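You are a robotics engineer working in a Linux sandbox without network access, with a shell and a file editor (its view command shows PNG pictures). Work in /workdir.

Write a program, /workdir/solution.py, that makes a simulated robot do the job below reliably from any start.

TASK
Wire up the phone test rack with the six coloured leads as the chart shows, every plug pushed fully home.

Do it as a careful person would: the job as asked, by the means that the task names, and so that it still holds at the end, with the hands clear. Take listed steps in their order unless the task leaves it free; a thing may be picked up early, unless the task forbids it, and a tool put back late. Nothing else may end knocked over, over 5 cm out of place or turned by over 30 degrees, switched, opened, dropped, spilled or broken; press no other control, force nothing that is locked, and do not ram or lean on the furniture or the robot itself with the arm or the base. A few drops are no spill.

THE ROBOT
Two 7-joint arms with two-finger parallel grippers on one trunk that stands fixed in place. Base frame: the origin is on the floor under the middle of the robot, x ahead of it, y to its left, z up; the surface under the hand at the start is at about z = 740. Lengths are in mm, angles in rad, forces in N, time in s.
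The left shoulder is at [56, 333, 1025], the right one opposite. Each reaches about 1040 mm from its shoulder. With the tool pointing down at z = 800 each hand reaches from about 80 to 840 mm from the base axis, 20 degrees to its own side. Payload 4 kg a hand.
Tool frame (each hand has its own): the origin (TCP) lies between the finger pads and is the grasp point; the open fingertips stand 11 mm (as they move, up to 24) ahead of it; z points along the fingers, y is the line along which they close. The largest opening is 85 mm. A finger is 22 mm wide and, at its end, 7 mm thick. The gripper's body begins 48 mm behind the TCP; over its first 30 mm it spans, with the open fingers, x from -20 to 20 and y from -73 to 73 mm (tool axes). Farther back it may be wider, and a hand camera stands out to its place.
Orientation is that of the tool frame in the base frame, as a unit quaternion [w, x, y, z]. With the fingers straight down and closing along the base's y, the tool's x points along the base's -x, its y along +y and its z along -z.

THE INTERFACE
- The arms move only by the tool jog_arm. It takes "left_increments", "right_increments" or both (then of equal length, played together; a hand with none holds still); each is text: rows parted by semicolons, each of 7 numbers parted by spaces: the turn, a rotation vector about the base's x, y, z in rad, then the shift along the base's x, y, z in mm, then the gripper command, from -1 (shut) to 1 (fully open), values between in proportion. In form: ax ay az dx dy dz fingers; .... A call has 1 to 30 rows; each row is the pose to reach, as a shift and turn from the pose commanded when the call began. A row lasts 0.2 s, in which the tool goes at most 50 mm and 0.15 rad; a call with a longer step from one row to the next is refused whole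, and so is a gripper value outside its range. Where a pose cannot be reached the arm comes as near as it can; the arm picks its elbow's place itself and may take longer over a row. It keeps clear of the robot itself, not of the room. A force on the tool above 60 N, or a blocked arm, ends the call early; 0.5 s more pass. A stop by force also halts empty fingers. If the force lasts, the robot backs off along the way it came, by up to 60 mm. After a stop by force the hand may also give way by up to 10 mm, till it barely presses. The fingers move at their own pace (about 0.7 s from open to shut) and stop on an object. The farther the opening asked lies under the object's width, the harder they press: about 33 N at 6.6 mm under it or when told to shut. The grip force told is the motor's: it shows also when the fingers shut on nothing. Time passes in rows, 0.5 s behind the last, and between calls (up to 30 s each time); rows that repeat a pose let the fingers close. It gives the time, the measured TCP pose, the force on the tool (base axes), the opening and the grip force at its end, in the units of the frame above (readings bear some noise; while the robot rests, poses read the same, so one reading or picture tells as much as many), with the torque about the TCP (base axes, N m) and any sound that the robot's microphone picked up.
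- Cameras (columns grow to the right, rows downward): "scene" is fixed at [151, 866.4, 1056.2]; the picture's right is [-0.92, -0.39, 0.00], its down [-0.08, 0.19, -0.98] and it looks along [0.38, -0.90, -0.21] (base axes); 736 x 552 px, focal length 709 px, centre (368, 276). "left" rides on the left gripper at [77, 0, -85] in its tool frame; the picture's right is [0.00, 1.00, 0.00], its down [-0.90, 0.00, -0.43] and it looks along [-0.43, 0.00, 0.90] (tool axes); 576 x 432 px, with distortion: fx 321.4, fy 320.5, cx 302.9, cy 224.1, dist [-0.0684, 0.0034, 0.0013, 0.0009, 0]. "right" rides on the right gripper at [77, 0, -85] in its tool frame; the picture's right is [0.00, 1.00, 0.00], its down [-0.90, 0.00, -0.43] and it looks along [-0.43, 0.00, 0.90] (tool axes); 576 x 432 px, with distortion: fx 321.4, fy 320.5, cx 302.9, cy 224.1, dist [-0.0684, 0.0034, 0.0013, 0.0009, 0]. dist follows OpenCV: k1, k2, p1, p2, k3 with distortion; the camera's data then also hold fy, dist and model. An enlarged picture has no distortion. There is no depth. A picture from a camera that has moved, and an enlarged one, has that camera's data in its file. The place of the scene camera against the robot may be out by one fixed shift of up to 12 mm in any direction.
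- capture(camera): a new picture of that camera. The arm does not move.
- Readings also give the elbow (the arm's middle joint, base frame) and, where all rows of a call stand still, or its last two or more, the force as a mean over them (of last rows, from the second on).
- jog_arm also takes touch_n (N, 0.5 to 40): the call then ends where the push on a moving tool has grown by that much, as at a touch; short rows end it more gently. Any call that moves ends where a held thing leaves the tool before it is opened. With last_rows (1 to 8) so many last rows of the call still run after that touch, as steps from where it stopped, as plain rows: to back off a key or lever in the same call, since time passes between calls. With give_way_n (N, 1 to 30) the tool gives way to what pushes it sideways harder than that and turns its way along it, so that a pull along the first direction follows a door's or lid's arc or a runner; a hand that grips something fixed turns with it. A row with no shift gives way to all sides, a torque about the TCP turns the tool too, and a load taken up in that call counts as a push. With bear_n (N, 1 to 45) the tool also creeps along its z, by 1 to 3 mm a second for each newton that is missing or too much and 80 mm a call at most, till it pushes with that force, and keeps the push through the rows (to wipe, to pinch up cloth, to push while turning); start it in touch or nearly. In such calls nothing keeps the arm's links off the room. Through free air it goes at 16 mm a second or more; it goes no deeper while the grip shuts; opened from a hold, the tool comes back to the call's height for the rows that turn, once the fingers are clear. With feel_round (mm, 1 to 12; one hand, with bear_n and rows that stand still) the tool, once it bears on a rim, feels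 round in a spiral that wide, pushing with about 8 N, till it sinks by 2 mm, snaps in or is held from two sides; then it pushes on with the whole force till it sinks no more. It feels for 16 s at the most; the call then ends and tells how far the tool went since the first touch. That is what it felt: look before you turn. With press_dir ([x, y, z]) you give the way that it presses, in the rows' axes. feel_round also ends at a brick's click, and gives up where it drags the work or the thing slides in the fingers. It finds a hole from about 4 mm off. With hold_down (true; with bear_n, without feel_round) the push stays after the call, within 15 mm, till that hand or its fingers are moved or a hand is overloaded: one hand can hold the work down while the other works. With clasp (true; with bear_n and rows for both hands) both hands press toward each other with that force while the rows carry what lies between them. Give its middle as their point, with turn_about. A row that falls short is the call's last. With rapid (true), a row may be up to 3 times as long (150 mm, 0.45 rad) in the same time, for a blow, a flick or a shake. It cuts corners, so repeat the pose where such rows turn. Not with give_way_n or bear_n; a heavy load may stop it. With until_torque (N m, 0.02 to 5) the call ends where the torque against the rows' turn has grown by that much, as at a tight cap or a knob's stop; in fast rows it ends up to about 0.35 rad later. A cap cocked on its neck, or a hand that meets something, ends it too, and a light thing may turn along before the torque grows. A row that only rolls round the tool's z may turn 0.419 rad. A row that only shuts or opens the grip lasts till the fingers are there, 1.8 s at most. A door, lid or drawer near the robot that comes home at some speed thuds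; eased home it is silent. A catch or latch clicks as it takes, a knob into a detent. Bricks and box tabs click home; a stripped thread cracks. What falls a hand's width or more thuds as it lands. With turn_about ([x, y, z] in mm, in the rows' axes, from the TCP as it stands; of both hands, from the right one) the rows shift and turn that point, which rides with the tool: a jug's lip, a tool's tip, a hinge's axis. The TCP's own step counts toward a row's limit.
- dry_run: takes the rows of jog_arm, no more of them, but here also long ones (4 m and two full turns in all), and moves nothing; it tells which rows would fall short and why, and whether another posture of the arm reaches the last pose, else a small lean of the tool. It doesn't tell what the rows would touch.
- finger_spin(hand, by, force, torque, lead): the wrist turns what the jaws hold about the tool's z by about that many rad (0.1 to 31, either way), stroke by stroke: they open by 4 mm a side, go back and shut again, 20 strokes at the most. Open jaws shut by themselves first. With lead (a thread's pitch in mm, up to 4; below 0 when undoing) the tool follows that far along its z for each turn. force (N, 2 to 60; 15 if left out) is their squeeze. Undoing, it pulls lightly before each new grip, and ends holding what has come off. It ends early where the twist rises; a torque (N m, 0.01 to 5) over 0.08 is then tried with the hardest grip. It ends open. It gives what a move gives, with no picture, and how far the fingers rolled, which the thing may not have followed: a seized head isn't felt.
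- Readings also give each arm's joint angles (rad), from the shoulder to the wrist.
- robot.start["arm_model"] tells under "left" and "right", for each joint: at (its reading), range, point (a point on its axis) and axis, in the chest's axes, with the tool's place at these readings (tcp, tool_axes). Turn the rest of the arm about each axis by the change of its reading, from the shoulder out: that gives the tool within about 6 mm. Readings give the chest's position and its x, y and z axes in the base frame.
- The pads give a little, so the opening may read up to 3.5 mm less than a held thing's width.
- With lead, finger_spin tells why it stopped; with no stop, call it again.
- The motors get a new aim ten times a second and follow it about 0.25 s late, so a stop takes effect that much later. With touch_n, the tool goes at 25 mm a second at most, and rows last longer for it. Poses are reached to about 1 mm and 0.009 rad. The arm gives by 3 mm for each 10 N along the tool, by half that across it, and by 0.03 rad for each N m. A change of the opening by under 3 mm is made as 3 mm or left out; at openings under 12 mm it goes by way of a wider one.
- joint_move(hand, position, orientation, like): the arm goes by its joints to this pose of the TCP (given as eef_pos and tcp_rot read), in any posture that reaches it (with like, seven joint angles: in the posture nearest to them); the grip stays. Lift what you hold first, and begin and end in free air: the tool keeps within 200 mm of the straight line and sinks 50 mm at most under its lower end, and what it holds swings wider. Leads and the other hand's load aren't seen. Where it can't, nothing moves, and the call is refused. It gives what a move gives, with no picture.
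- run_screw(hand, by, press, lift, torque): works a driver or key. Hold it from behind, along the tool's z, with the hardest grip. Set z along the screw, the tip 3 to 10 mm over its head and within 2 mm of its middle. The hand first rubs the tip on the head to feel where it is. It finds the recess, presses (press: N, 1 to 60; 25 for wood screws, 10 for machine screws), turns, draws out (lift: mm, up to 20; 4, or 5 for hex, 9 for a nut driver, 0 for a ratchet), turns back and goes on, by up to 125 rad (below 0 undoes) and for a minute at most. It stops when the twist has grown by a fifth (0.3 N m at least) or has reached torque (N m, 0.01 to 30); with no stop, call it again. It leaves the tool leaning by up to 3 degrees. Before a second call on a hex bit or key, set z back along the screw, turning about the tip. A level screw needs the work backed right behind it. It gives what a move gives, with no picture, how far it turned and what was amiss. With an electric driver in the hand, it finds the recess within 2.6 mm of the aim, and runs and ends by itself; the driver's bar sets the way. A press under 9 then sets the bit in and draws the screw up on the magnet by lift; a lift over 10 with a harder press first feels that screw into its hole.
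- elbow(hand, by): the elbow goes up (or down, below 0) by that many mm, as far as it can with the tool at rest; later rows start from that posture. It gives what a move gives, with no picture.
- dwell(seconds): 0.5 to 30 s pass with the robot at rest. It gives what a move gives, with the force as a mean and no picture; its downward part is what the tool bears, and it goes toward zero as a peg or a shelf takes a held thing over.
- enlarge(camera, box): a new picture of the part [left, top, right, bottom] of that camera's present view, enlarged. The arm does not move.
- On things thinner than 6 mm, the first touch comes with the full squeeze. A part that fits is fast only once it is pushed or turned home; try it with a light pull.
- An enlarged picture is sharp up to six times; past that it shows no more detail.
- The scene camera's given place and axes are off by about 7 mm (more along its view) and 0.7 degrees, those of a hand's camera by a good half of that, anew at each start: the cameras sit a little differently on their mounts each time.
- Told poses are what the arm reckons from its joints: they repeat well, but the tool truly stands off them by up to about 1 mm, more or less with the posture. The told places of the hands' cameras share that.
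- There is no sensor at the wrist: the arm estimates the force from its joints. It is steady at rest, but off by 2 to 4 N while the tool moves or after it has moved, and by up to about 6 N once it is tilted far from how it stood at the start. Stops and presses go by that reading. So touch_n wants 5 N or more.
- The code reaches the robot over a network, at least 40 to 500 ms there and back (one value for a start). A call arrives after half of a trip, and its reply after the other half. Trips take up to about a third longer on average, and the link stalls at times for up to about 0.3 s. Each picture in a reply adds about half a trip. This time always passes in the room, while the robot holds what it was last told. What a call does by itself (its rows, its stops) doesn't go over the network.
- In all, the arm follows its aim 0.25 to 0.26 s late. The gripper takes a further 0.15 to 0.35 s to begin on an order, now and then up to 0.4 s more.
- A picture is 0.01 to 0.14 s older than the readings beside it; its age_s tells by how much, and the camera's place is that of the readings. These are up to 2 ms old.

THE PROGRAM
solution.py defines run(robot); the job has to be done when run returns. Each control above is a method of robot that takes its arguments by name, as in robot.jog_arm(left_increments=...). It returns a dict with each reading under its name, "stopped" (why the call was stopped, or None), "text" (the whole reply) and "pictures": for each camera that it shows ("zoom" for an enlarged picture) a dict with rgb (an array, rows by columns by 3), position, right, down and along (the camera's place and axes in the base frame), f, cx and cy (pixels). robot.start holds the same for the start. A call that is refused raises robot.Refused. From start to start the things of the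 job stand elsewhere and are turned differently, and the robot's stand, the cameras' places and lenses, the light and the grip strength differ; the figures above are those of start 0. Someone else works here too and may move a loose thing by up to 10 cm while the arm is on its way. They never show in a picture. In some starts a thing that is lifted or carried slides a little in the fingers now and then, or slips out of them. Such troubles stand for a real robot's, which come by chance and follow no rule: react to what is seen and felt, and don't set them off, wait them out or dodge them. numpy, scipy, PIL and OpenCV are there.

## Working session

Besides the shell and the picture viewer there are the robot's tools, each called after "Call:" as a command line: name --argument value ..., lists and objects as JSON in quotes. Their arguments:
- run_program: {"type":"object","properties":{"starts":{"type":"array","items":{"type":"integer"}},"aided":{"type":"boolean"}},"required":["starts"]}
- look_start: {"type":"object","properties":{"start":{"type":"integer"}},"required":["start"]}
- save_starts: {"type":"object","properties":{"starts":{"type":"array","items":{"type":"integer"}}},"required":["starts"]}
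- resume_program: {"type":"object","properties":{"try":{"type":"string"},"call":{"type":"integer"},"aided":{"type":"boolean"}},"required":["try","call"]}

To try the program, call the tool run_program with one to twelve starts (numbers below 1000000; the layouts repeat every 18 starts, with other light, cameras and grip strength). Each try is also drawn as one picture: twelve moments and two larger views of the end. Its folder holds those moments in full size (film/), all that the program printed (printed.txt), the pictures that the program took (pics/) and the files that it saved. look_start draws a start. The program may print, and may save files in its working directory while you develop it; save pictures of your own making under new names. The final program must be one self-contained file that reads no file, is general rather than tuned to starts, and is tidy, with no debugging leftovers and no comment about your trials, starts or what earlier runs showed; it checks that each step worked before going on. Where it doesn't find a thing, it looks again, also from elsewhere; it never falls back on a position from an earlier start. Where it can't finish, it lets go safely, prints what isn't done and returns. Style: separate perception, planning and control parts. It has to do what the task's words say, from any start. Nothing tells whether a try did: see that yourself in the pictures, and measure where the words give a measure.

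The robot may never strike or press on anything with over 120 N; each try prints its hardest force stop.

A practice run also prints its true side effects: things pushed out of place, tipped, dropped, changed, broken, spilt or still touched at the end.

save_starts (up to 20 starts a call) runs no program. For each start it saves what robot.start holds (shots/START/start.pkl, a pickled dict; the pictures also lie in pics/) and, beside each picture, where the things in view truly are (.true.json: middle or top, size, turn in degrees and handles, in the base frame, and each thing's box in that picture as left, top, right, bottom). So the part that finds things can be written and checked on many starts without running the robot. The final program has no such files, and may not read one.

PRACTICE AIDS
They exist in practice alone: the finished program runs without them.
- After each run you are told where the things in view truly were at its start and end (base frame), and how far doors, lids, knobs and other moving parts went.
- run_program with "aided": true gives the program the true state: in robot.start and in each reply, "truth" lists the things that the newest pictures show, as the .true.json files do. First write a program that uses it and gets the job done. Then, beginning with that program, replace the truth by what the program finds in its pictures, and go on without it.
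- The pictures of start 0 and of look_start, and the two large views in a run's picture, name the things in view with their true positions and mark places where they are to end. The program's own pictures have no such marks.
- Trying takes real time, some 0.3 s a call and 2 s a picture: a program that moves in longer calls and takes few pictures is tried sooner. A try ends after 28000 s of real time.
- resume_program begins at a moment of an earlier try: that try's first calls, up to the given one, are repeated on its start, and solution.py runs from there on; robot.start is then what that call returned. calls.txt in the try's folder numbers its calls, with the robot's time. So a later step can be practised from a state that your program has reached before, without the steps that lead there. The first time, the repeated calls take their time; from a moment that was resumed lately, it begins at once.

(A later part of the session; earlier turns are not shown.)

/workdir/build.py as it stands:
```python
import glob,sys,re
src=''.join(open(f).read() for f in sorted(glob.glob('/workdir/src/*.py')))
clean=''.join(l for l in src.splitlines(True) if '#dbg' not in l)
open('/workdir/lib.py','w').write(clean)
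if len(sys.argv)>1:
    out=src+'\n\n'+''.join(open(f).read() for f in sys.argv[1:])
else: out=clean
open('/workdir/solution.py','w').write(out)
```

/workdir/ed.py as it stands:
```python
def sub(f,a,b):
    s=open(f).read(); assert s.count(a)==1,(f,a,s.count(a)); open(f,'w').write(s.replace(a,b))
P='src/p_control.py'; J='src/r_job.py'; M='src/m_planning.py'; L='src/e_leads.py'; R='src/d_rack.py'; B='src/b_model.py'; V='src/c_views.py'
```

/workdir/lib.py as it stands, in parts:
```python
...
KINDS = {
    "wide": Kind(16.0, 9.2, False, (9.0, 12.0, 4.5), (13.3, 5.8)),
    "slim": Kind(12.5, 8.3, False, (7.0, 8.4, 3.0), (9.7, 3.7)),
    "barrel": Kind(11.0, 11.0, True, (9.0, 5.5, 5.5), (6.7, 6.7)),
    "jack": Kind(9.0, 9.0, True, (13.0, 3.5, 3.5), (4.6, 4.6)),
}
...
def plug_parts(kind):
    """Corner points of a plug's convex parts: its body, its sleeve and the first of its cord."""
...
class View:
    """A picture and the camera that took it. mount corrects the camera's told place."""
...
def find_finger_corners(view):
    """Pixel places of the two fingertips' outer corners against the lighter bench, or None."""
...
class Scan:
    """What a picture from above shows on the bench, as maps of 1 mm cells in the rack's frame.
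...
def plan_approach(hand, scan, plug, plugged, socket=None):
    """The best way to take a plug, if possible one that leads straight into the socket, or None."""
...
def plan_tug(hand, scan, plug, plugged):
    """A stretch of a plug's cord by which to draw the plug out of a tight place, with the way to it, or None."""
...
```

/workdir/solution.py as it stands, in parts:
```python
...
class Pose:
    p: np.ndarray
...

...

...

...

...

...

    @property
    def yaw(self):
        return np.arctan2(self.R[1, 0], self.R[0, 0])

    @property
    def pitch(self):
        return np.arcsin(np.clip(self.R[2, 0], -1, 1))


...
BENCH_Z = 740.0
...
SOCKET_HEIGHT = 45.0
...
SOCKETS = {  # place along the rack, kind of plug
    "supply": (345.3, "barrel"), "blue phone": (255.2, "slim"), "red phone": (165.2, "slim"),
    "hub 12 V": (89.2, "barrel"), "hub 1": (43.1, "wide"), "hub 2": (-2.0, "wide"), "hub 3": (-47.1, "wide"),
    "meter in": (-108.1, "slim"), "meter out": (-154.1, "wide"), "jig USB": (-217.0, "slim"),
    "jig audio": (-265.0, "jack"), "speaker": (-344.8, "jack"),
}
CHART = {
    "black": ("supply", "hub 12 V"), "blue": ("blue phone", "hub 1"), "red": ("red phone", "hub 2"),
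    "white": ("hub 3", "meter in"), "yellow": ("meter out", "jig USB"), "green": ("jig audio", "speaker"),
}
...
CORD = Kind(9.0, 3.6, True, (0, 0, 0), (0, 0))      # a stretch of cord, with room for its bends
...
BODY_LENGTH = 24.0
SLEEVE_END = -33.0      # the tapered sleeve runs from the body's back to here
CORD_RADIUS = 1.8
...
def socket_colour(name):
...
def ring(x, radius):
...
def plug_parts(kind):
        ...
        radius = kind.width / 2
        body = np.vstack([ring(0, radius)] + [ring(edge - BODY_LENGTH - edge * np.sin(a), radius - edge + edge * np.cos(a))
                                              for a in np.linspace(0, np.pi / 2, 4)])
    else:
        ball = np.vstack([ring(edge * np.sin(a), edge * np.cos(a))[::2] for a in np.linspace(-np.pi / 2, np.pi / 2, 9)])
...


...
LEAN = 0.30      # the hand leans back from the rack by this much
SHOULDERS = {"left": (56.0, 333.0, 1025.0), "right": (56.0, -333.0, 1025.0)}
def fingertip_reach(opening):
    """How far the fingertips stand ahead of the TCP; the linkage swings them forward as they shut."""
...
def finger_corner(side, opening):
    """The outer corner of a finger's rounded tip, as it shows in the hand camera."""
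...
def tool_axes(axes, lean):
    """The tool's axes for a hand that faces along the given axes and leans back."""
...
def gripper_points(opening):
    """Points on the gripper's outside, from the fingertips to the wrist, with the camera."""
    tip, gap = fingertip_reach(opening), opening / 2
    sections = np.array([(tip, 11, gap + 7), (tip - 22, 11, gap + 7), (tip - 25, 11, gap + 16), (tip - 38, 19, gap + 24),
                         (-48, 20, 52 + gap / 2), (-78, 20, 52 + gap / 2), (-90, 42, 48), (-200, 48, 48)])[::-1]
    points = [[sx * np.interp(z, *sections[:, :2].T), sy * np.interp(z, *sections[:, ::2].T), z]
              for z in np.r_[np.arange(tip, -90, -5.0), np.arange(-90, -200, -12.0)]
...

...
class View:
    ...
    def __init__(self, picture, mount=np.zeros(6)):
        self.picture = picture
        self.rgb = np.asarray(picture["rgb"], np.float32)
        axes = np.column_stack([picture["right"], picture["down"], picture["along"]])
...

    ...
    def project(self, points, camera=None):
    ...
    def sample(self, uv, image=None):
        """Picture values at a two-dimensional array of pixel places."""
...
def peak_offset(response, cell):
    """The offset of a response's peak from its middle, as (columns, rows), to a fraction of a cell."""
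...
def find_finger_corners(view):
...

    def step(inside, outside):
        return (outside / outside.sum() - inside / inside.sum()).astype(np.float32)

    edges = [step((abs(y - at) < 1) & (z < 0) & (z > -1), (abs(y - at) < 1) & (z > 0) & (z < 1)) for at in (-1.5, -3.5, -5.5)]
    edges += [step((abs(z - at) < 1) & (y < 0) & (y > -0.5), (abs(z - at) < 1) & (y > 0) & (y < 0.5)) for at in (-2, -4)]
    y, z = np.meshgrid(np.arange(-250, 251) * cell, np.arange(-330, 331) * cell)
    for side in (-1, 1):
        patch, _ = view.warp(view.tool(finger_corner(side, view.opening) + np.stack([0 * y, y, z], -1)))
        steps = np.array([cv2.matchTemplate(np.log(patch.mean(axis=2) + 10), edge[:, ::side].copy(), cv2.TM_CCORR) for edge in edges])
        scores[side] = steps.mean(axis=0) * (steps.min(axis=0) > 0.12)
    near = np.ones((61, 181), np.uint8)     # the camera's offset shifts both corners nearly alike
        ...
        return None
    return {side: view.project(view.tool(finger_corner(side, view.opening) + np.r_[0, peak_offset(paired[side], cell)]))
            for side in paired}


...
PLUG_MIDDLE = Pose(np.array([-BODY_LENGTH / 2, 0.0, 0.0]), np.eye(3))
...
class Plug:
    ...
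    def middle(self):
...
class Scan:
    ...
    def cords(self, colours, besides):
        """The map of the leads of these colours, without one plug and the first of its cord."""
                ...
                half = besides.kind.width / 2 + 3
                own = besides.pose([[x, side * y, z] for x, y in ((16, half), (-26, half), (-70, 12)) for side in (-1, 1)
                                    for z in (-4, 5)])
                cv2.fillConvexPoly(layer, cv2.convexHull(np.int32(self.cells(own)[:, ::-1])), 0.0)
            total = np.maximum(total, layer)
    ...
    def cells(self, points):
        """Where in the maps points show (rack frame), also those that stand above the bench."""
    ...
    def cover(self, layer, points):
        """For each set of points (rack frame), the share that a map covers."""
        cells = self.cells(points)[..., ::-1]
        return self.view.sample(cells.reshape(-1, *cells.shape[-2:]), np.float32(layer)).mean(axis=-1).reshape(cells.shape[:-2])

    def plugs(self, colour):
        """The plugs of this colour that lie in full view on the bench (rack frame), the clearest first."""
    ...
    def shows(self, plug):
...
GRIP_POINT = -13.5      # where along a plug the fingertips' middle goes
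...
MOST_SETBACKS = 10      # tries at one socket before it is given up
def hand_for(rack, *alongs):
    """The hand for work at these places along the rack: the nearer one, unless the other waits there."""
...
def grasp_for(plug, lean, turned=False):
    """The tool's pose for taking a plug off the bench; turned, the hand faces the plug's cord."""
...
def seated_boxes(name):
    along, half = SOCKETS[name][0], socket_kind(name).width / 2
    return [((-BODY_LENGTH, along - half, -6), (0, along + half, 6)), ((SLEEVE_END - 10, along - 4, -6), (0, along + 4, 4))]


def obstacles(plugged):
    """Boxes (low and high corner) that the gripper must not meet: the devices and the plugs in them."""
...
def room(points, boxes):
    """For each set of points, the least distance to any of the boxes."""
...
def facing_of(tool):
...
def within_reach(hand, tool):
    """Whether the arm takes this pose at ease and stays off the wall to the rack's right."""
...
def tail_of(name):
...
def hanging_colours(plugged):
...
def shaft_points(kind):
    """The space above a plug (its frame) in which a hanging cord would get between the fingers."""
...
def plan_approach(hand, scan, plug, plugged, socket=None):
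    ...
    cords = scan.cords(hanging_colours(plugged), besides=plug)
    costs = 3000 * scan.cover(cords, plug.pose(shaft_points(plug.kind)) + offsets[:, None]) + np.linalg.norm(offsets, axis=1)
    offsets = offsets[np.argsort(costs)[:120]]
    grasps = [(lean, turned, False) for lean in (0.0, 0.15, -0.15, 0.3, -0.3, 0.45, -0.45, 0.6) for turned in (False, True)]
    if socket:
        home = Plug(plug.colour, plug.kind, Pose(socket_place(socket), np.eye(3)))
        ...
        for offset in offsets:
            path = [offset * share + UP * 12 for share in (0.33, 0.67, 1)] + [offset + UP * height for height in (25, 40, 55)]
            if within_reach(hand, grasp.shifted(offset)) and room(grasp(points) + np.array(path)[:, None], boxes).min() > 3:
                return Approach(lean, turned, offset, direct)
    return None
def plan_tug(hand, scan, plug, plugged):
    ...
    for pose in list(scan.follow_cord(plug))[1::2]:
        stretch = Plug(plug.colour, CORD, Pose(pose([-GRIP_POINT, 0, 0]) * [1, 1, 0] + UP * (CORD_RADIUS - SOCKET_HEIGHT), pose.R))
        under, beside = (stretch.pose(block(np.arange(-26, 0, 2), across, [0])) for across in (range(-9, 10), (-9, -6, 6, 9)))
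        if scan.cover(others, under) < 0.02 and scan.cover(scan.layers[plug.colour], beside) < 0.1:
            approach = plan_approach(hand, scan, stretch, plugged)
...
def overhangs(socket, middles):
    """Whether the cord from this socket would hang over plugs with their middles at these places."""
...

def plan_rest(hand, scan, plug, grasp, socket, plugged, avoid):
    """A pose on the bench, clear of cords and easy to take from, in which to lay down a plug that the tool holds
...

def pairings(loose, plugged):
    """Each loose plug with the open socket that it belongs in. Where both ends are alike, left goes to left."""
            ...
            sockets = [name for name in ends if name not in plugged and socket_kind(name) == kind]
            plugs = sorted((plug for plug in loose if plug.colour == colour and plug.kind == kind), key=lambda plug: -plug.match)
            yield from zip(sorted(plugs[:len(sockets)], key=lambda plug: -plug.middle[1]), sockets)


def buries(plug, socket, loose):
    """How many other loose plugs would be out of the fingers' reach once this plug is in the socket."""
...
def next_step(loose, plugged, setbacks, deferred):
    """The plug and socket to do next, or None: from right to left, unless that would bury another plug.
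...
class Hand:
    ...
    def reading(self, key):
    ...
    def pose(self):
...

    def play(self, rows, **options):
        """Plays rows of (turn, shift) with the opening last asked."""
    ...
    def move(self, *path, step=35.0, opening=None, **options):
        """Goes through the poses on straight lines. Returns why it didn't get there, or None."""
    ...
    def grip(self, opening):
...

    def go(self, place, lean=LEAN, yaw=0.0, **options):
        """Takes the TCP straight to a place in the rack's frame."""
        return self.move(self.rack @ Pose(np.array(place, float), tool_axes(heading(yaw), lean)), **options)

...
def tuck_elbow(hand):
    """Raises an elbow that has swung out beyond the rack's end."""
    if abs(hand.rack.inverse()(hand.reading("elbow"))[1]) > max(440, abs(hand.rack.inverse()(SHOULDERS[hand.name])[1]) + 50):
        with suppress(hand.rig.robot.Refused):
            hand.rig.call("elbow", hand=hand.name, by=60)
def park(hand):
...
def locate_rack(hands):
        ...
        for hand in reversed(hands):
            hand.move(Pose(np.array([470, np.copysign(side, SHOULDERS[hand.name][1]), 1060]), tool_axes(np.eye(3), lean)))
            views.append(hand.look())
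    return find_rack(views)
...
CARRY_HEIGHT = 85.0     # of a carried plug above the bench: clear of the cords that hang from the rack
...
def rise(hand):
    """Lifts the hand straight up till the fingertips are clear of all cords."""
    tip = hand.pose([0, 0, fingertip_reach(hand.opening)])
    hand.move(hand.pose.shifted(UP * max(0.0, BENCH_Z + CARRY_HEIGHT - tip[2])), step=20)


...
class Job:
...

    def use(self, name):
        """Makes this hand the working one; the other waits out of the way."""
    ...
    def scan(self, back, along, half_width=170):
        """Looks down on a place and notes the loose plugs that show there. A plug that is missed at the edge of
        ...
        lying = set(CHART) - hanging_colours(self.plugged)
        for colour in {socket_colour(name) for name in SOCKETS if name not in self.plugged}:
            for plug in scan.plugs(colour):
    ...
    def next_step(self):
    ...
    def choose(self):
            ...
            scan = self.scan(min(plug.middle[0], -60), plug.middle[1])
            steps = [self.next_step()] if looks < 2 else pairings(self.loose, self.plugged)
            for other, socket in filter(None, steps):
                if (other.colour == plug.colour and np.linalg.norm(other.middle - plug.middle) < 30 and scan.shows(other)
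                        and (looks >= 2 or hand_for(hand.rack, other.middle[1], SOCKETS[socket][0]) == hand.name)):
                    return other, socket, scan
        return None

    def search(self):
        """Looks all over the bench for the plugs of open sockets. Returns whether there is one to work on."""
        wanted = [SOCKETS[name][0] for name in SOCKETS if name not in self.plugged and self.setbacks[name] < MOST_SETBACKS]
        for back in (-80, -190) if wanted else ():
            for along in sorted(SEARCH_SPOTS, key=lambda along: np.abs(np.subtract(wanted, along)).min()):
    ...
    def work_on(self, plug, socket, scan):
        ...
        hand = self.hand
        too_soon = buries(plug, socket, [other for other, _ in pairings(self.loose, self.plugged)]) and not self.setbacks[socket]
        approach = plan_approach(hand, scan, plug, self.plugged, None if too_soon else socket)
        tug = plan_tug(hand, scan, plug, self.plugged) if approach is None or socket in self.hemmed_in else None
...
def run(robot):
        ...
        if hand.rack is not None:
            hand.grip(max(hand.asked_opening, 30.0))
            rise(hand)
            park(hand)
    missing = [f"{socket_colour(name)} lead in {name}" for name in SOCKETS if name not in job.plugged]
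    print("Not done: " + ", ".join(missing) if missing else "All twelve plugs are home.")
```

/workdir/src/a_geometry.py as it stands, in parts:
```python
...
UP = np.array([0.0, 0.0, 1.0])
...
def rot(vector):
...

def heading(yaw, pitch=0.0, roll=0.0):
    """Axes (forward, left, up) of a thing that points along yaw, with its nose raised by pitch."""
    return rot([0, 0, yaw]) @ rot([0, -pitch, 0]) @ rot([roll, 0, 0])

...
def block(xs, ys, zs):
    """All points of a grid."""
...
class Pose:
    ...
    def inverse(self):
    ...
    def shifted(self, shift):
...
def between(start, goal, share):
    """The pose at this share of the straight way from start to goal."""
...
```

```bash
cd /workdir && cp -r src keep/src_025 && python - <<'EOF'
from ed import *
A='src/a_geometry.py'
sub(A,'''def heading(yaw, pitch=0.0, roll=0.0):''','''def heading(yaw, pitch=0.0):''')
sub(A,''' @ rot([0, -pitch, 0]) @ rot([roll, 0, 0])''',''' @ rot([0, -pitch, 0])''')
sub(V,'''        self.picture = picture
''','''        self.picture = picture  #dbg
''')
sub(B,'''        body = np.vstack([ring(0, radius)] + [ring(edge - BODY_LENGTH - edge * np.sin(a), radius - edge + edge * np.cos(a))
                                              for a in np.linspace(0, np.pi / 2, 4)])
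''','''        back = [ring(edge - BODY_LENGTH - edge * np.sin(a), radius - edge + edge * np.cos(a))
                for a in np.linspace(0, np.pi / 2, 4)]
        body = np.vstack([ring(0, radius)] + back)
''')
sub(B,'''    sections = np.array([(tip, 11, gap + 7), (tip - 22, 11, gap + 7), (tip - 25, 11, gap + 16), (tip - 38, 19, gap + 24),
                         (-48, 20, 52 + gap / 2), (-78, 20, 52 + gap / 2), (-90, 42, 48), (-200, 48, 48)])[::-1]
''','''    sections = np.array([      # z, and the half widths along x and y
        (-200, 48, 48), (-90, 42, 48), (-78, 20, 52 + gap / 2), (-48, 20, 52 + gap / 2),
        (tip - 38, 19, gap + 24), (tip - 25, 11, gap + 16), (tip - 22, 11, gap + 7), (tip, 11, gap + 7)])
''')
sub(R,'''    def step(inside, outside):
        return (outside / outside.sum() - inside / inside.sum()).astype(np.float32)

    edges = [step((abs(y - at) < 1) & (z < 0) & (z > -1), (abs(y - at) < 1) & (z > 0) & (z < 1)) for at in (-1.5, -3.5, -5.5)]
    edges += [step((abs(z - at) < 1) & (y < 0) & (y > -0.5), (abs(z - at) < 1) & (y > 0) & (y < 0.5)) for at in (-2, -4)]
''','''    def edge_filter(along, across, depth):
        band = (abs(along) < 1) & (abs(across) < depth)
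        inside, outside = band & (across < 0), band & (across > 0)
        return (outside / outside.sum() - inside / inside.sum()).astype(np.float32)

    edges = [edge_filter(y + back, z, 1.0) for back in (1.5, 3.5, 5.5)]
    edges += [edge_filter(z + back, y, 0.5) for back in (2, 4)]
''')
sub(R,'''        steps = np.array([cv2.matchTemplate(np.log(patch.mean(axis=2) + 10), edge[:, ::side].copy(), cv2.TM_CCORR) for edge in edges])
''','''        brightness = np.log(patch.mean(axis=2) + 10)
        steps = np.array([cv2.matchTemplate(brightness, edge[:, ::side].copy(), cv2.TM_CCORR) for edge in edges])
''')
sub(R,'''    return {side: view.project(view.tool(finger_corner(side, view.opening) + np.r_[0, peak_offset(paired[side], cell)]))
            for side in paired}
''','''    corners = {side: finger_corner(side, view.opening) + np.r_[0, peak_offset(paired[side], cell)] for side in paired}
    return {side: view.project(view.tool(corner)) for side, corner in corners.items()}
''')
sub(L,'''                own = besides.pose([[x, side * y, z] for x, y in ((16, half), (-26, half), (-70, 12)) for side in (-1, 1)
                                    for z in (-4, 5)])
''','''                own = besides.pose([[x, side * y, z] for x, y in ((16, half), (-26, half), (-70, 12))
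                                    for side in (-1, 1) for z in (-4, 5)])
''')
sub(L,'''        return self.view.sample(cells.reshape(-1, *cells.shape[-2:]), np.float32(layer)).mean(axis=-1).reshape(cells.shape[:-2])
''','''        values = self.view.sample(cells.reshape(-1, *cells.shape[-2:]), np.float32(layer))
        return values.mean(axis=-1).reshape(cells.shape[:-2])
''')
sub(M,'''    return [((-BODY_LENGTH, along - half, -6), (0, along + half, 6)), ((SLEEVE_END - 10, along - 4, -6), (0, along + 4, 4))]
''','''    return [((-BODY_LENGTH, along - half, -6), (0, along + half, 6)),
            ((SLEEVE_END - 10, along - 4, -6), (0, along + 4, 4))]
''')
sub(M,'''    costs = 3000 * scan.cover(cords, plug.pose(shaft_points(plug.kind)) + offsets[:, None]) + np.linalg.norm(offsets, axis=1)
    offsets = offsets[np.argsort(costs)[:120]]
    grasps = [(lean, turned, False) for lean in (0.0, 0.15, -0.15, 0.3, -0.3, 0.45, -0.45, 0.6) for turned in (False, True)]
''','''    crossed = scan.cover(cords, plug.pose(shaft_points(plug.kind)) + offsets[:, None])
    offsets = offsets[np.argsort(3000 * crossed + np.linalg.norm(offsets, axis=1))[:120]]
    grasps = [(lean, turned, False) for lean in (0.0, 0.15, -0.15, 0.3, -0.3, 0.45, -0.45, 0.6)
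              for turned in (False, True)]
''')
sub(M,'''            path = [offset * share + UP * 12 for share in (0.33, 0.67, 1)] + [offset + UP * height for height in (25, 40, 55)]
            if within_reach(hand, grasp.shifted(offset)) and room(grasp(points) + np.array(path)[:, None], boxes).min() > 3:
''','''            path = np.array([offset * share + UP * height for share, height in
                             ((0.33, 12), (0.67, 12), (1, 12), (1, 25), (1, 40), (1, 55))])
            if within_reach(hand, grasp.shifted(offset)) and room(grasp(points) + path[:, None], boxes).min() > 3:
''')
sub(M,'''        stretch = Plug(plug.colour, CORD, Pose(pose([-GRIP_POINT, 0, 0]) * [1, 1, 0] + UP * (CORD_RADIUS - SOCKET_HEIGHT), pose.R))
        under, beside = (stretch.pose(block(np.arange(-26, 0, 2), across, [0])) for across in (range(-9, 10), (-9, -6, 6, 9)))
''','''        front = np.r_[pose([-GRIP_POINT, 0, 0])[:2], CORD_RADIUS - SOCKET_HEIGHT]
        stretch = Plug(plug.colour, CORD, Pose(front, pose.R))
        under, beside = (stretch.pose(block(np.arange(-26, 0, 2), across, [0]))
                         for across in (range(-9, 10), (-9, -6, 6, 9)))
''')
s=open(M).read()
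a=s.index('def plan_rest('); b=s.index('def pairings(')
s=s[:a]+'''def rest_poses(scan, plug, grasp, socket, plugged, avoid):
    """Poses on the bench for a plug that the tool holds as in grasp, the best first: facing the rack, near,
    clear of cords, with no hanging cord on the way there, and away from the places in avoid."""
    facing = facing_of(grasp)
    yaw = plug.pose.yaw + np.clip(facing - plug.pose.yaw, -1.5, 1.5) - facing
    lying = Pose(np.zeros(3), heading(yaw)) @ PLUG_MIDDLE.inverse()
    middles = block(np.arange(-190, -70, 7), plug.middle[1] + np.arange(-112, 113, 7),
                    [plug.kind.height / 2 - SOCKET_HEIGHT])
    wanted = block(np.arange(-38, 18, 3), np.arange(-21, 22, 3), [0, 20])
    taken = scan.cords(CHART, besides=plug) + ~scan.seen * np.float32(0.1)
    costs = 3000 * scan.cover(taken, lying(wanted) + middles[:, None])
    costs += np.linalg.norm(middles - plug.middle, axis=1) + 0.5 * np.maximum(-130 - middles[:, 0], 0)
    tip = grasp([0, 0, fingertip_reach(plug.kind.width)])
    ways = middles + lying(plug.pose.inverse()(tip)) - tip
    fingers = tip + block((-11, 0, 11), (-14, -7, 0, 7, 14), (15, 40))
    swept = np.concatenate([fingers + share * ways[:, None] for share in np.linspace(0.1, 1, 10)], axis=1)
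    hanging = scan.cords(hanging_colours(plugged), besides=plug)
    costs += 150 * np.linalg.norm(ways, axis=1) * scan.cover(hanging, swept)
    costs += sum(4 * overhangs(name, middles) for name in SOCKETS if name != socket)
    costs += sum(200 * (np.linalg.norm(middles[:, :2] - place[:2], axis=1) < 20) for place in avoid)
    for name in set(CHART[plug.colour]) & set(plugged):
        costs += 1000 * (np.linalg.norm(middles[:, :2] - tail_of(name), axis=1) > 260)
    return [lying.shifted(middle) for middle in middles[np.argsort(costs)[:150]]]


def plan_rest(hand, scan, plug, grasp, socket, plugged, avoid):
    """The best of the rest poses in which the hand can lay the plug down and take it again, or None."""
    boxes, shut, opened = obstacles(plugged), gripper_points(plug.kind.width), gripper_points(plug.kind.width + 12)
    for rest in rest_poses(scan, plug, grasp, socket, plugged, avoid):
        goal = rest @ plug.pose.inverse() @ grasp
        tools = [goal] + [grasp_for(Plug(plug.colour, plug.kind, rest), 0.22)] * int(abs(rest.yaw) < 1)
        way = np.array([between(grasp, goal, share)(shut) + UP * 8 for share in np.arange(0.1, 1, 0.1)])
        if (all(within_reach(hand, tool) and room(tool(opened), boxes) > 6 for tool in tools)
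                and room(way, boxes).min() > 1):
            return rest
    return None


'''+s[b:]
open(M,'w').write(s)
sub(M,'''            plugs = sorted((plug for plug in loose if plug.colour == colour and plug.kind == kind), key=lambda plug: -plug.match)
            yield from zip(sorted(plugs[:len(sockets)], key=lambda plug: -plug.middle[1]), sockets)
''','''            plugs = [plug for plug in loose if plug.colour == colour and plug.kind == kind]
            clearest = sorted(plugs, key=lambda plug: -plug.match)[:len(sockets)]
            yield from zip(sorted(clearest, key=lambda plug: -plug.middle[1]), sockets)
''')
sub(P,'''    if abs(hand.rack.inverse()(hand.reading("elbow"))[1]) > max(440, abs(hand.rack.inverse()(SHOULDERS[hand.name])[1]) + 50):
''','''    elbow, shoulder = np.abs(hand.rack.inverse()([hand.reading("elbow"), SHOULDERS[hand.name]])[:, 1])
    if elbow > max(440, shoulder + 50):
''')
sub(P,'''            hand.move(Pose(np.array([470, np.copysign(side, SHOULDERS[hand.name][1]), 1060]), tool_axes(np.eye(3), lean)))
''','''            place = np.array([470, np.copysign(side, SHOULDERS[hand.name][1]), 1060])
            hand.move(Pose(place, tool_axes(np.eye(3), lean)))
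''')
sub(P,'''    def go(self, place, lean=LEAN, yaw=0.0, **options):''','''    def go(self, place, lean=LEAN, **options):''')
sub(P,'''tool_axes(heading(yaw), lean)), **options)''','''tool_axes(np.eye(3), lean)), **options)''')
sub(J,'''            steps = [self.next_step()] if looks < 2 else pairings(self.loose, self.plugged)
            for other, socket in filter(None, steps):
                if (other.colour == plug.colour and np.linalg.norm(other.middle - plug.middle) < 30 and scan.shows(other)
                        and (looks >= 2 or hand_for(hand.rack, other.middle[1], SOCKETS[socket][0]) == hand.name)):
                    return other, socket, scan
''','''            steps = [self.next_step()] if looks < 2 else pairings(self.loose, self.plugged)
            for other, socket in filter(None, steps):
                same = other.colour == plug.colour and np.linalg.norm(other.middle - plug.middle) < 30
                at_hand = looks >= 2 or hand_for(hand.rack, other.middle[1], SOCKETS[socket][0]) == hand.name
                if same and at_hand and scan.shows(other):
                    return other, socket, scan
''')
sub(J,'''        wanted = [SOCKETS[name][0] for name in SOCKETS if name not in self.plugged and self.setbacks[name] < MOST_SETBACKS]
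''','''        wanted = [SOCKETS[name][0] for name in self.open_sockets() if self.setbacks[name] < MOST_SETBACKS]
''')
sub(J,'''    def use(self, name):''','''    def open_sockets(self):
        return [name for name in SOCKETS if name not in self.plugged]

    def use(self, name):''')
sub(J,'''{socket_colour(name) for name in SOCKETS if name not in self.plugged}:''','''{socket_colour(name) for name in self.open_sockets()}:''')
sub(J,'''for name in SOCKETS if name not in job.plugged]''','''for name in job.open_sockets()]''')
sub(J,'''        too_soon = buries(plug, socket, [other for other, _ in pairings(self.loose, self.plugged)]) and not self.setbacks[socket]
''','''        waiting = [other for other, _ in pairings(self.loose, self.plugged)]
        too_soon = buries(plug, socket, waiting) and not self.setbacks[socket]
''')
EOF
python build.py && awk 'length>120{print FILENAME": "FNR": "length}' solution.py; grep -n "heading(" solution.py | grep -c "," ; grep -n "\.go(" solution.py; cat t18.py; cat viz.py
```

```text
9
998:    hand.go([0, PARKING[hand.name], 170], lean=0.0)
1018:    hand.go([-85, along, 110], opening=50.0)
1020:        hand.go([back, along + shift, 20])
1041:        hand.go([back, along, up])
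import pickle,sys,types
from viz import *
log=pickle.load(open('runs/023_start144/log.pkl','rb')); ims=[]
for i,plugged in ((59,[n for n in SOCKETS if n not in('hub 1','red phone')]),(66,[n for n in SOCKETS if n not in('hub 1',)])):
    e=log[i]; v=mkview(e); rack=Pose(*e['rack']); s=Scan(v,rack,obstacles(plugged)); hand=types.SimpleNamespace(rack=rack,name=e['hand'])
    p=s.plugs('blue')[0]; a=plan_approach(hand,s,p,plugged,'hub 1'); t=plan_tug(hand,s,p,plugged)
    g=grasp_for(p,a.lean,a.turned) if a else grasp_for(t[0],t[1].lean,t[1].turned)
    r=plan_rest(hand,s,p,g,'hub 1',plugged,[p.middle]); print(p.pose.p,a,t and t[1],r and r.p)
import cv2,numpy as np
from lib import *
SEAT=Pose(np.array([77.,0,-85]),Rotation.from_matrix(np.array([[0,1,0],[-.902,0,-.431],[-.431,0,.902]]).T).as_matrix())
def mkview(e,opening=85):
    v=View(e['pic'],e['mount']); v.opening=e.get('w',opening); v.tool=v.told@SEAT.inverse(); return v
def crop(v,plugs,size=300,half_mm=32,centre=None):
    p=plugs[0]; c=v.project(p.pose([-12,0,0]) if centre is None else centre); ppm=v.focal[0]/((p.pose.p-v.pose.p)@v.pose.R[:,2]); k=size/(2*half_mm*ppm)
    M=np.array([[k,0,size/2-k*c[0]],[0,k,size/2-k*c[1]]])
    im=cv2.warpAffine(np.uint8(v.rgb[...,::-1]).copy(),M,(size,size),flags=cv2.INTER_CUBIC)
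    for p,col in zip(plugs,[(255,0,255),(255,255,0),(0,255,255)]):
        pts,n=outline(v,p.pose,p.kind,0.8*ppm)
        for q in v.project(p.pose(pts))@M[:,:2].T+M[:,2]: cv2.circle(im,tuple(np.round(q*16).astype(int)),10,col,-1,cv2.LINE_AA,4)
    return im
```

```bash
cd /workdir && python - <<'EOF'
import glob,pickle,types,numpy as np,sys
src=''.join(open(f).read() for f in sorted(glob.glob('keep/src_025/*.py')))
open('lib_old.py','w').write(''.join(l for l in src.splitlines(True) if '#dbg' not in l))
import lib,lib_old
from scipy.spatial.transform import Rotation
def run(m,e,colour,sock,plugged):
    SEAT=m.Pose(np.array([77.,0,-85]),Rotation.from_matrix(np.array([[0,1,0],[-.902,0,-.431],[-.431,0,.902]]).T).as_matrix())
    v=m.View(e['pic'],e['mount']); v.opening=e['w']; v.tool=v.told@SEAT.inverse()
    rack=m.Pose(*e['rack']); s=m.Scan(v,rack,m.obstacles(plugged)); hand=types.SimpleNamespace(rack=rack,name=e['hand'])
    out=[]
    for p in s.plugs(colour):
        a=m.plan_approach(hand,s,p,plugged,sock); t=m.plan_tug(hand,s,p,plugged)
        g=m.grasp_for(p,a.lean,a.turned) if a else t and m.grasp_for(t[0],t[1].lean,t[1].turned)
        r=g and m.plan_rest(hand,s,p,g,sock,plugged,[p.middle])
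        out.append(str((p.pose.p,a,t and (t[0].pose.p,t[1]),r and r.p)))
    c=m.find_finger_corners(v)
    return out,str(c)
for d,i,c,s in (('023_start144',59,'blue','hub 1'),('023_start144',66,'blue','hub 1'),('024_start159',59,'red','hub 2'),('024_start159',69,'blue','hub 1'),('024_start159',73,'red','hub 2'),('024_start159',1,'black','supply')):
    e=pickle.load(open(f'runs/{d}/log.pkl','rb'))[i]; pl=[n for n in lib.SOCKETS if n not in ('hub 1','hub 2','hub 12 V')]
    a,b=run(lib,e,c,s,pl),run(lib_old,e,c,s,pl); print(a==b,str(a)[:200])
print(np.allclose(lib.gripper_points(20.),lib_old.gripper_points(20.)), all(np.allclose(x,y) for k in lib.KINDS for x,y in zip(lib.plug_parts(lib.KINDS[k]),lib_old.plug_parts(lib_old.KINDS[k]))))
EOF
sed -i 's/def go(self, place, lean=LEAN, \*\*options)/def go(self, place, lean=LEAN, **options)/' src/p_control.py; wc -l solution.py; grep -n "#" solution.py | grep -v "====" | cut -c1-170
```

```text
True (['(array([-37.52575236, 108.19358199, -40.34465568]), Approach(lean=0.3, turned=False, offset=array([0., 4., 0.]), direct=True), (array([-56.40620462, 123.80688282, -43.2       ]), Approach(lean=0.15
True (['(array([-19.00252172, 128.84157305, -40.38458671]), None, (array([-41.17702478, 139.25796872, -43.2       ]), Approach(lean=0.6, turned=False, offset=array([-4., -8.,  0.]), direct=False)), array([
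True (['(array([-39.41252822,  40.15894832, -40.53236888]), None, None, None)'], 'None')
True (['(array([-13.14204888,  36.50618117, -40.59560581]), Approach(lean=0.6, turned=False, offset=array([ 0., 16.,  0.]), direct=False), (array([-71.03512339,  83.32708499, -43.2       ]), Approach(lean=
True (['(array([-168.41997783,   20.24603731,  -40.77646823]), Approach(lean=0.0, turned=True, offset=array([0., 0., 0.]), direct=False), (array([-154.55639573,   40.51017584,  -43.2       ]), Approach(lea
True (['(array([-23.85213942, 302.11145988, -39.58653911]), Approach(lean=0.45, turned=False, offset=array([0., 0., 0.]), direct=False), (array([-47.80977817, 307.23799318, -43.2       ]), Approach(lean=0.
True True
1496 solution.py
16:# Model: geometry helpers, the rack, the plugs, the chart and the gripper
83:# Rack frame: the origin lies in the devices' common front plane, at the height of the sockets;
84:# x goes into the devices, y to the left, z up.
88:DEVICES = {  # left edge, right edge, depth, top
93:SOCKETS = {  # place along the rack, kind of plug
111:    nose: tuple      # length, width and height of the metal part
112:    mouth: tuple     # inner width and height of its socket's rim
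121:CORD = Kind(9.0, 3.6, True, (0, 0, 0), (0, 0))      # a stretch of cord, with room for its bends
124:SLEEVE_END = -33.0      # the tapered sleeve runs from the body's back to here
173:# The gripper, in the tool frame.
178:LEAN = 0.30      # the hand leans back from the rack by this much
201:    sections = np.array([      # z, and the half widths along x and y
210:# Perception: pictures
294:# Perception: the rack
407:    near = np.ones((61, 181), np.uint8)     # the camera's offset shifts both corners nearly alike
441:# Perception: leads and plugs
446:LYING = (3.0, 3.0, 0.5, 0.03, 0.03, 0.15)      # how loosely a plug's pose is known on the bench,
447:GRIPPED = (1.5, 0.4, 1.0, 0.03, 0.06, 0.02)    # in the fingers
448:SEATED = (3.0, 1.0, 0.4, 0.03, 0.03, 0.04)     # and in a socket
449:CONTRASTS = {  # mixes of red, green and blue in which a lead stands out from all else
460:    match: float = 0.0      # the share of its outline that the picture bore out
461:    crowded: bool = False   # whether a loose lead lies where the fingertips would land
528:    fuzzy = 0.5 * (plug.colour == "white")      # its shaded edges are as grey as the bench
554:        for glare in (0.0, 4.0):      # a shining nose can pass for part of the body
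663:# Planning (all in the rack's frame)
666:GRIP_POINT = -13.5      # where along a plug the fingertips' middle goes
667:JAW_SLACK = 5.0         # how much wider than a plug the fingers come down
669:PUSH_SAG = 0.05         # the hand loses this much of its lean under a firm push
670:MOST_SETBACKS = 10      # tries at one socket before it is given up
760:    direct: bool        # whether the plug can go into its socket from this grasp
885:# Control
1060:CARRY_HEIGHT = 85.0     # of a carried plug above the bench: clear of the cords that hang from the rack
1061:SNAG_FORCE = 12.0       # moves among the cords stop at this force
1103:        if plug.kind == CORD and hand.pose.p[2] - grasp.p[2] < 3:      # a cord is caught only right on the bench
1156:SIDE_YIELD = 0.1        # mm by which a push gives way to each newton from the side
1256:# The job
1263:HOME_GAP = 2.0      # a plug whose body shows farther than this from the device's face isn't home
1277:        self.hemmed_in = set()      # sockets whose plug had something in the fingers' way
1278:        self.deferred = set()       # sockets whose plug can't be got at till something else has moved
```

```bash
cd /workdir && python - <<'EOF'
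from ed import *
s=open(P).read()
s+='''

def retire(hand):
    """Sets down whatever the hand still holds and takes the hand clear of the work."""
    if hand.asked_opening == 0 and hand.opening > 1:
        hand.move(hand.pose.shifted(UP * (4 - hand.height)), step=5, touch_n=6)
        hand.grip(hand.opening + 10)
    rise(hand)
    park(hand)
'''
open(P,'w').write(s)
sub(P,'''    tip = hand.pose([0, 0, fingertip_reach(hand.opening)])
    hand.move(hand.pose.shifted(UP * max(0.0, BENCH_Z + CARRY_HEIGHT - tip[2])), step=20)
''','''    hand.move(hand.pose.shifted(UP * max(0.0, CARRY_HEIGHT - hand.height)), step=20)
''')
sub(P,'''    def play(self, rows, **options):''','''    @property
    def height(self):
        """How far the fingertips are above the bench."""
        return self.pose([0, 0, fingertip_reach(self.opening)])[2] - BENCH_Z

    def play(self, rows, **options):''')
sub(J,'''            hand.grip(max(hand.asked_opening, 30.0))
            rise(hand)
            park(hand)
''','''            retire(hand)
''')
EOF
python build.py && python -c "import solution" && grep -n "dbg\|say(\|keep(\|trace(\|open(" solution.py; sed -n 1,30p solution.py; tail -25 solution.py; cp solution.py keep/solution_026.py
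```

```text
"""Wires up the phone test rack: six leads, twelve plugs, each pushed home until it snaps.

Parts: the model of the job, perception, planning, control, and the job itself (run).
Lengths are in mm, angles in rad, forces in N.
"""
from contextlib import suppress
from dataclasses import dataclass
from functools import cache, cached_property

import cv2
import numpy as np
from scipy.optimize import least_squares
from scipy.spatial.transform import Rotation

# ======================================================================================
# Model: geometry helpers, the rack, the plugs, the chart and the gripper
# ======================================================================================

UP = np.array([0.0, 0.0, 1.0])


def unit(v):
    return v / np.linalg.norm(v, axis=-1, keepdims=True)


def rot(vector):
    return Rotation.from_rotvec(vector).as_matrix()


def rotvec(matrix):
            if step:
                self.work_on(*step)
                checked = False
            elif not checked:
                for names in CHECK_GROUPS:
                    self.check(names)
                checked = True
            elif not self.search():
                return


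def run(robot):
    job = Job(robot)
    try:
        if job.prepare():
            job.wire()
        else:
            print("The rack could not be located.")
    except robot.Refused as refusal:
        print("A move was refused:", refusal)
    for hand in job.rig.hands.values():
        if hand.rack is not None:
            retire(hand)
    missing = [f"{socket_colour(name)} lead in {name}" for name in job.open_sockets()]
    print("Not done: " + ", ".join(missing) if missing else "All twelve plugs are home.")
```

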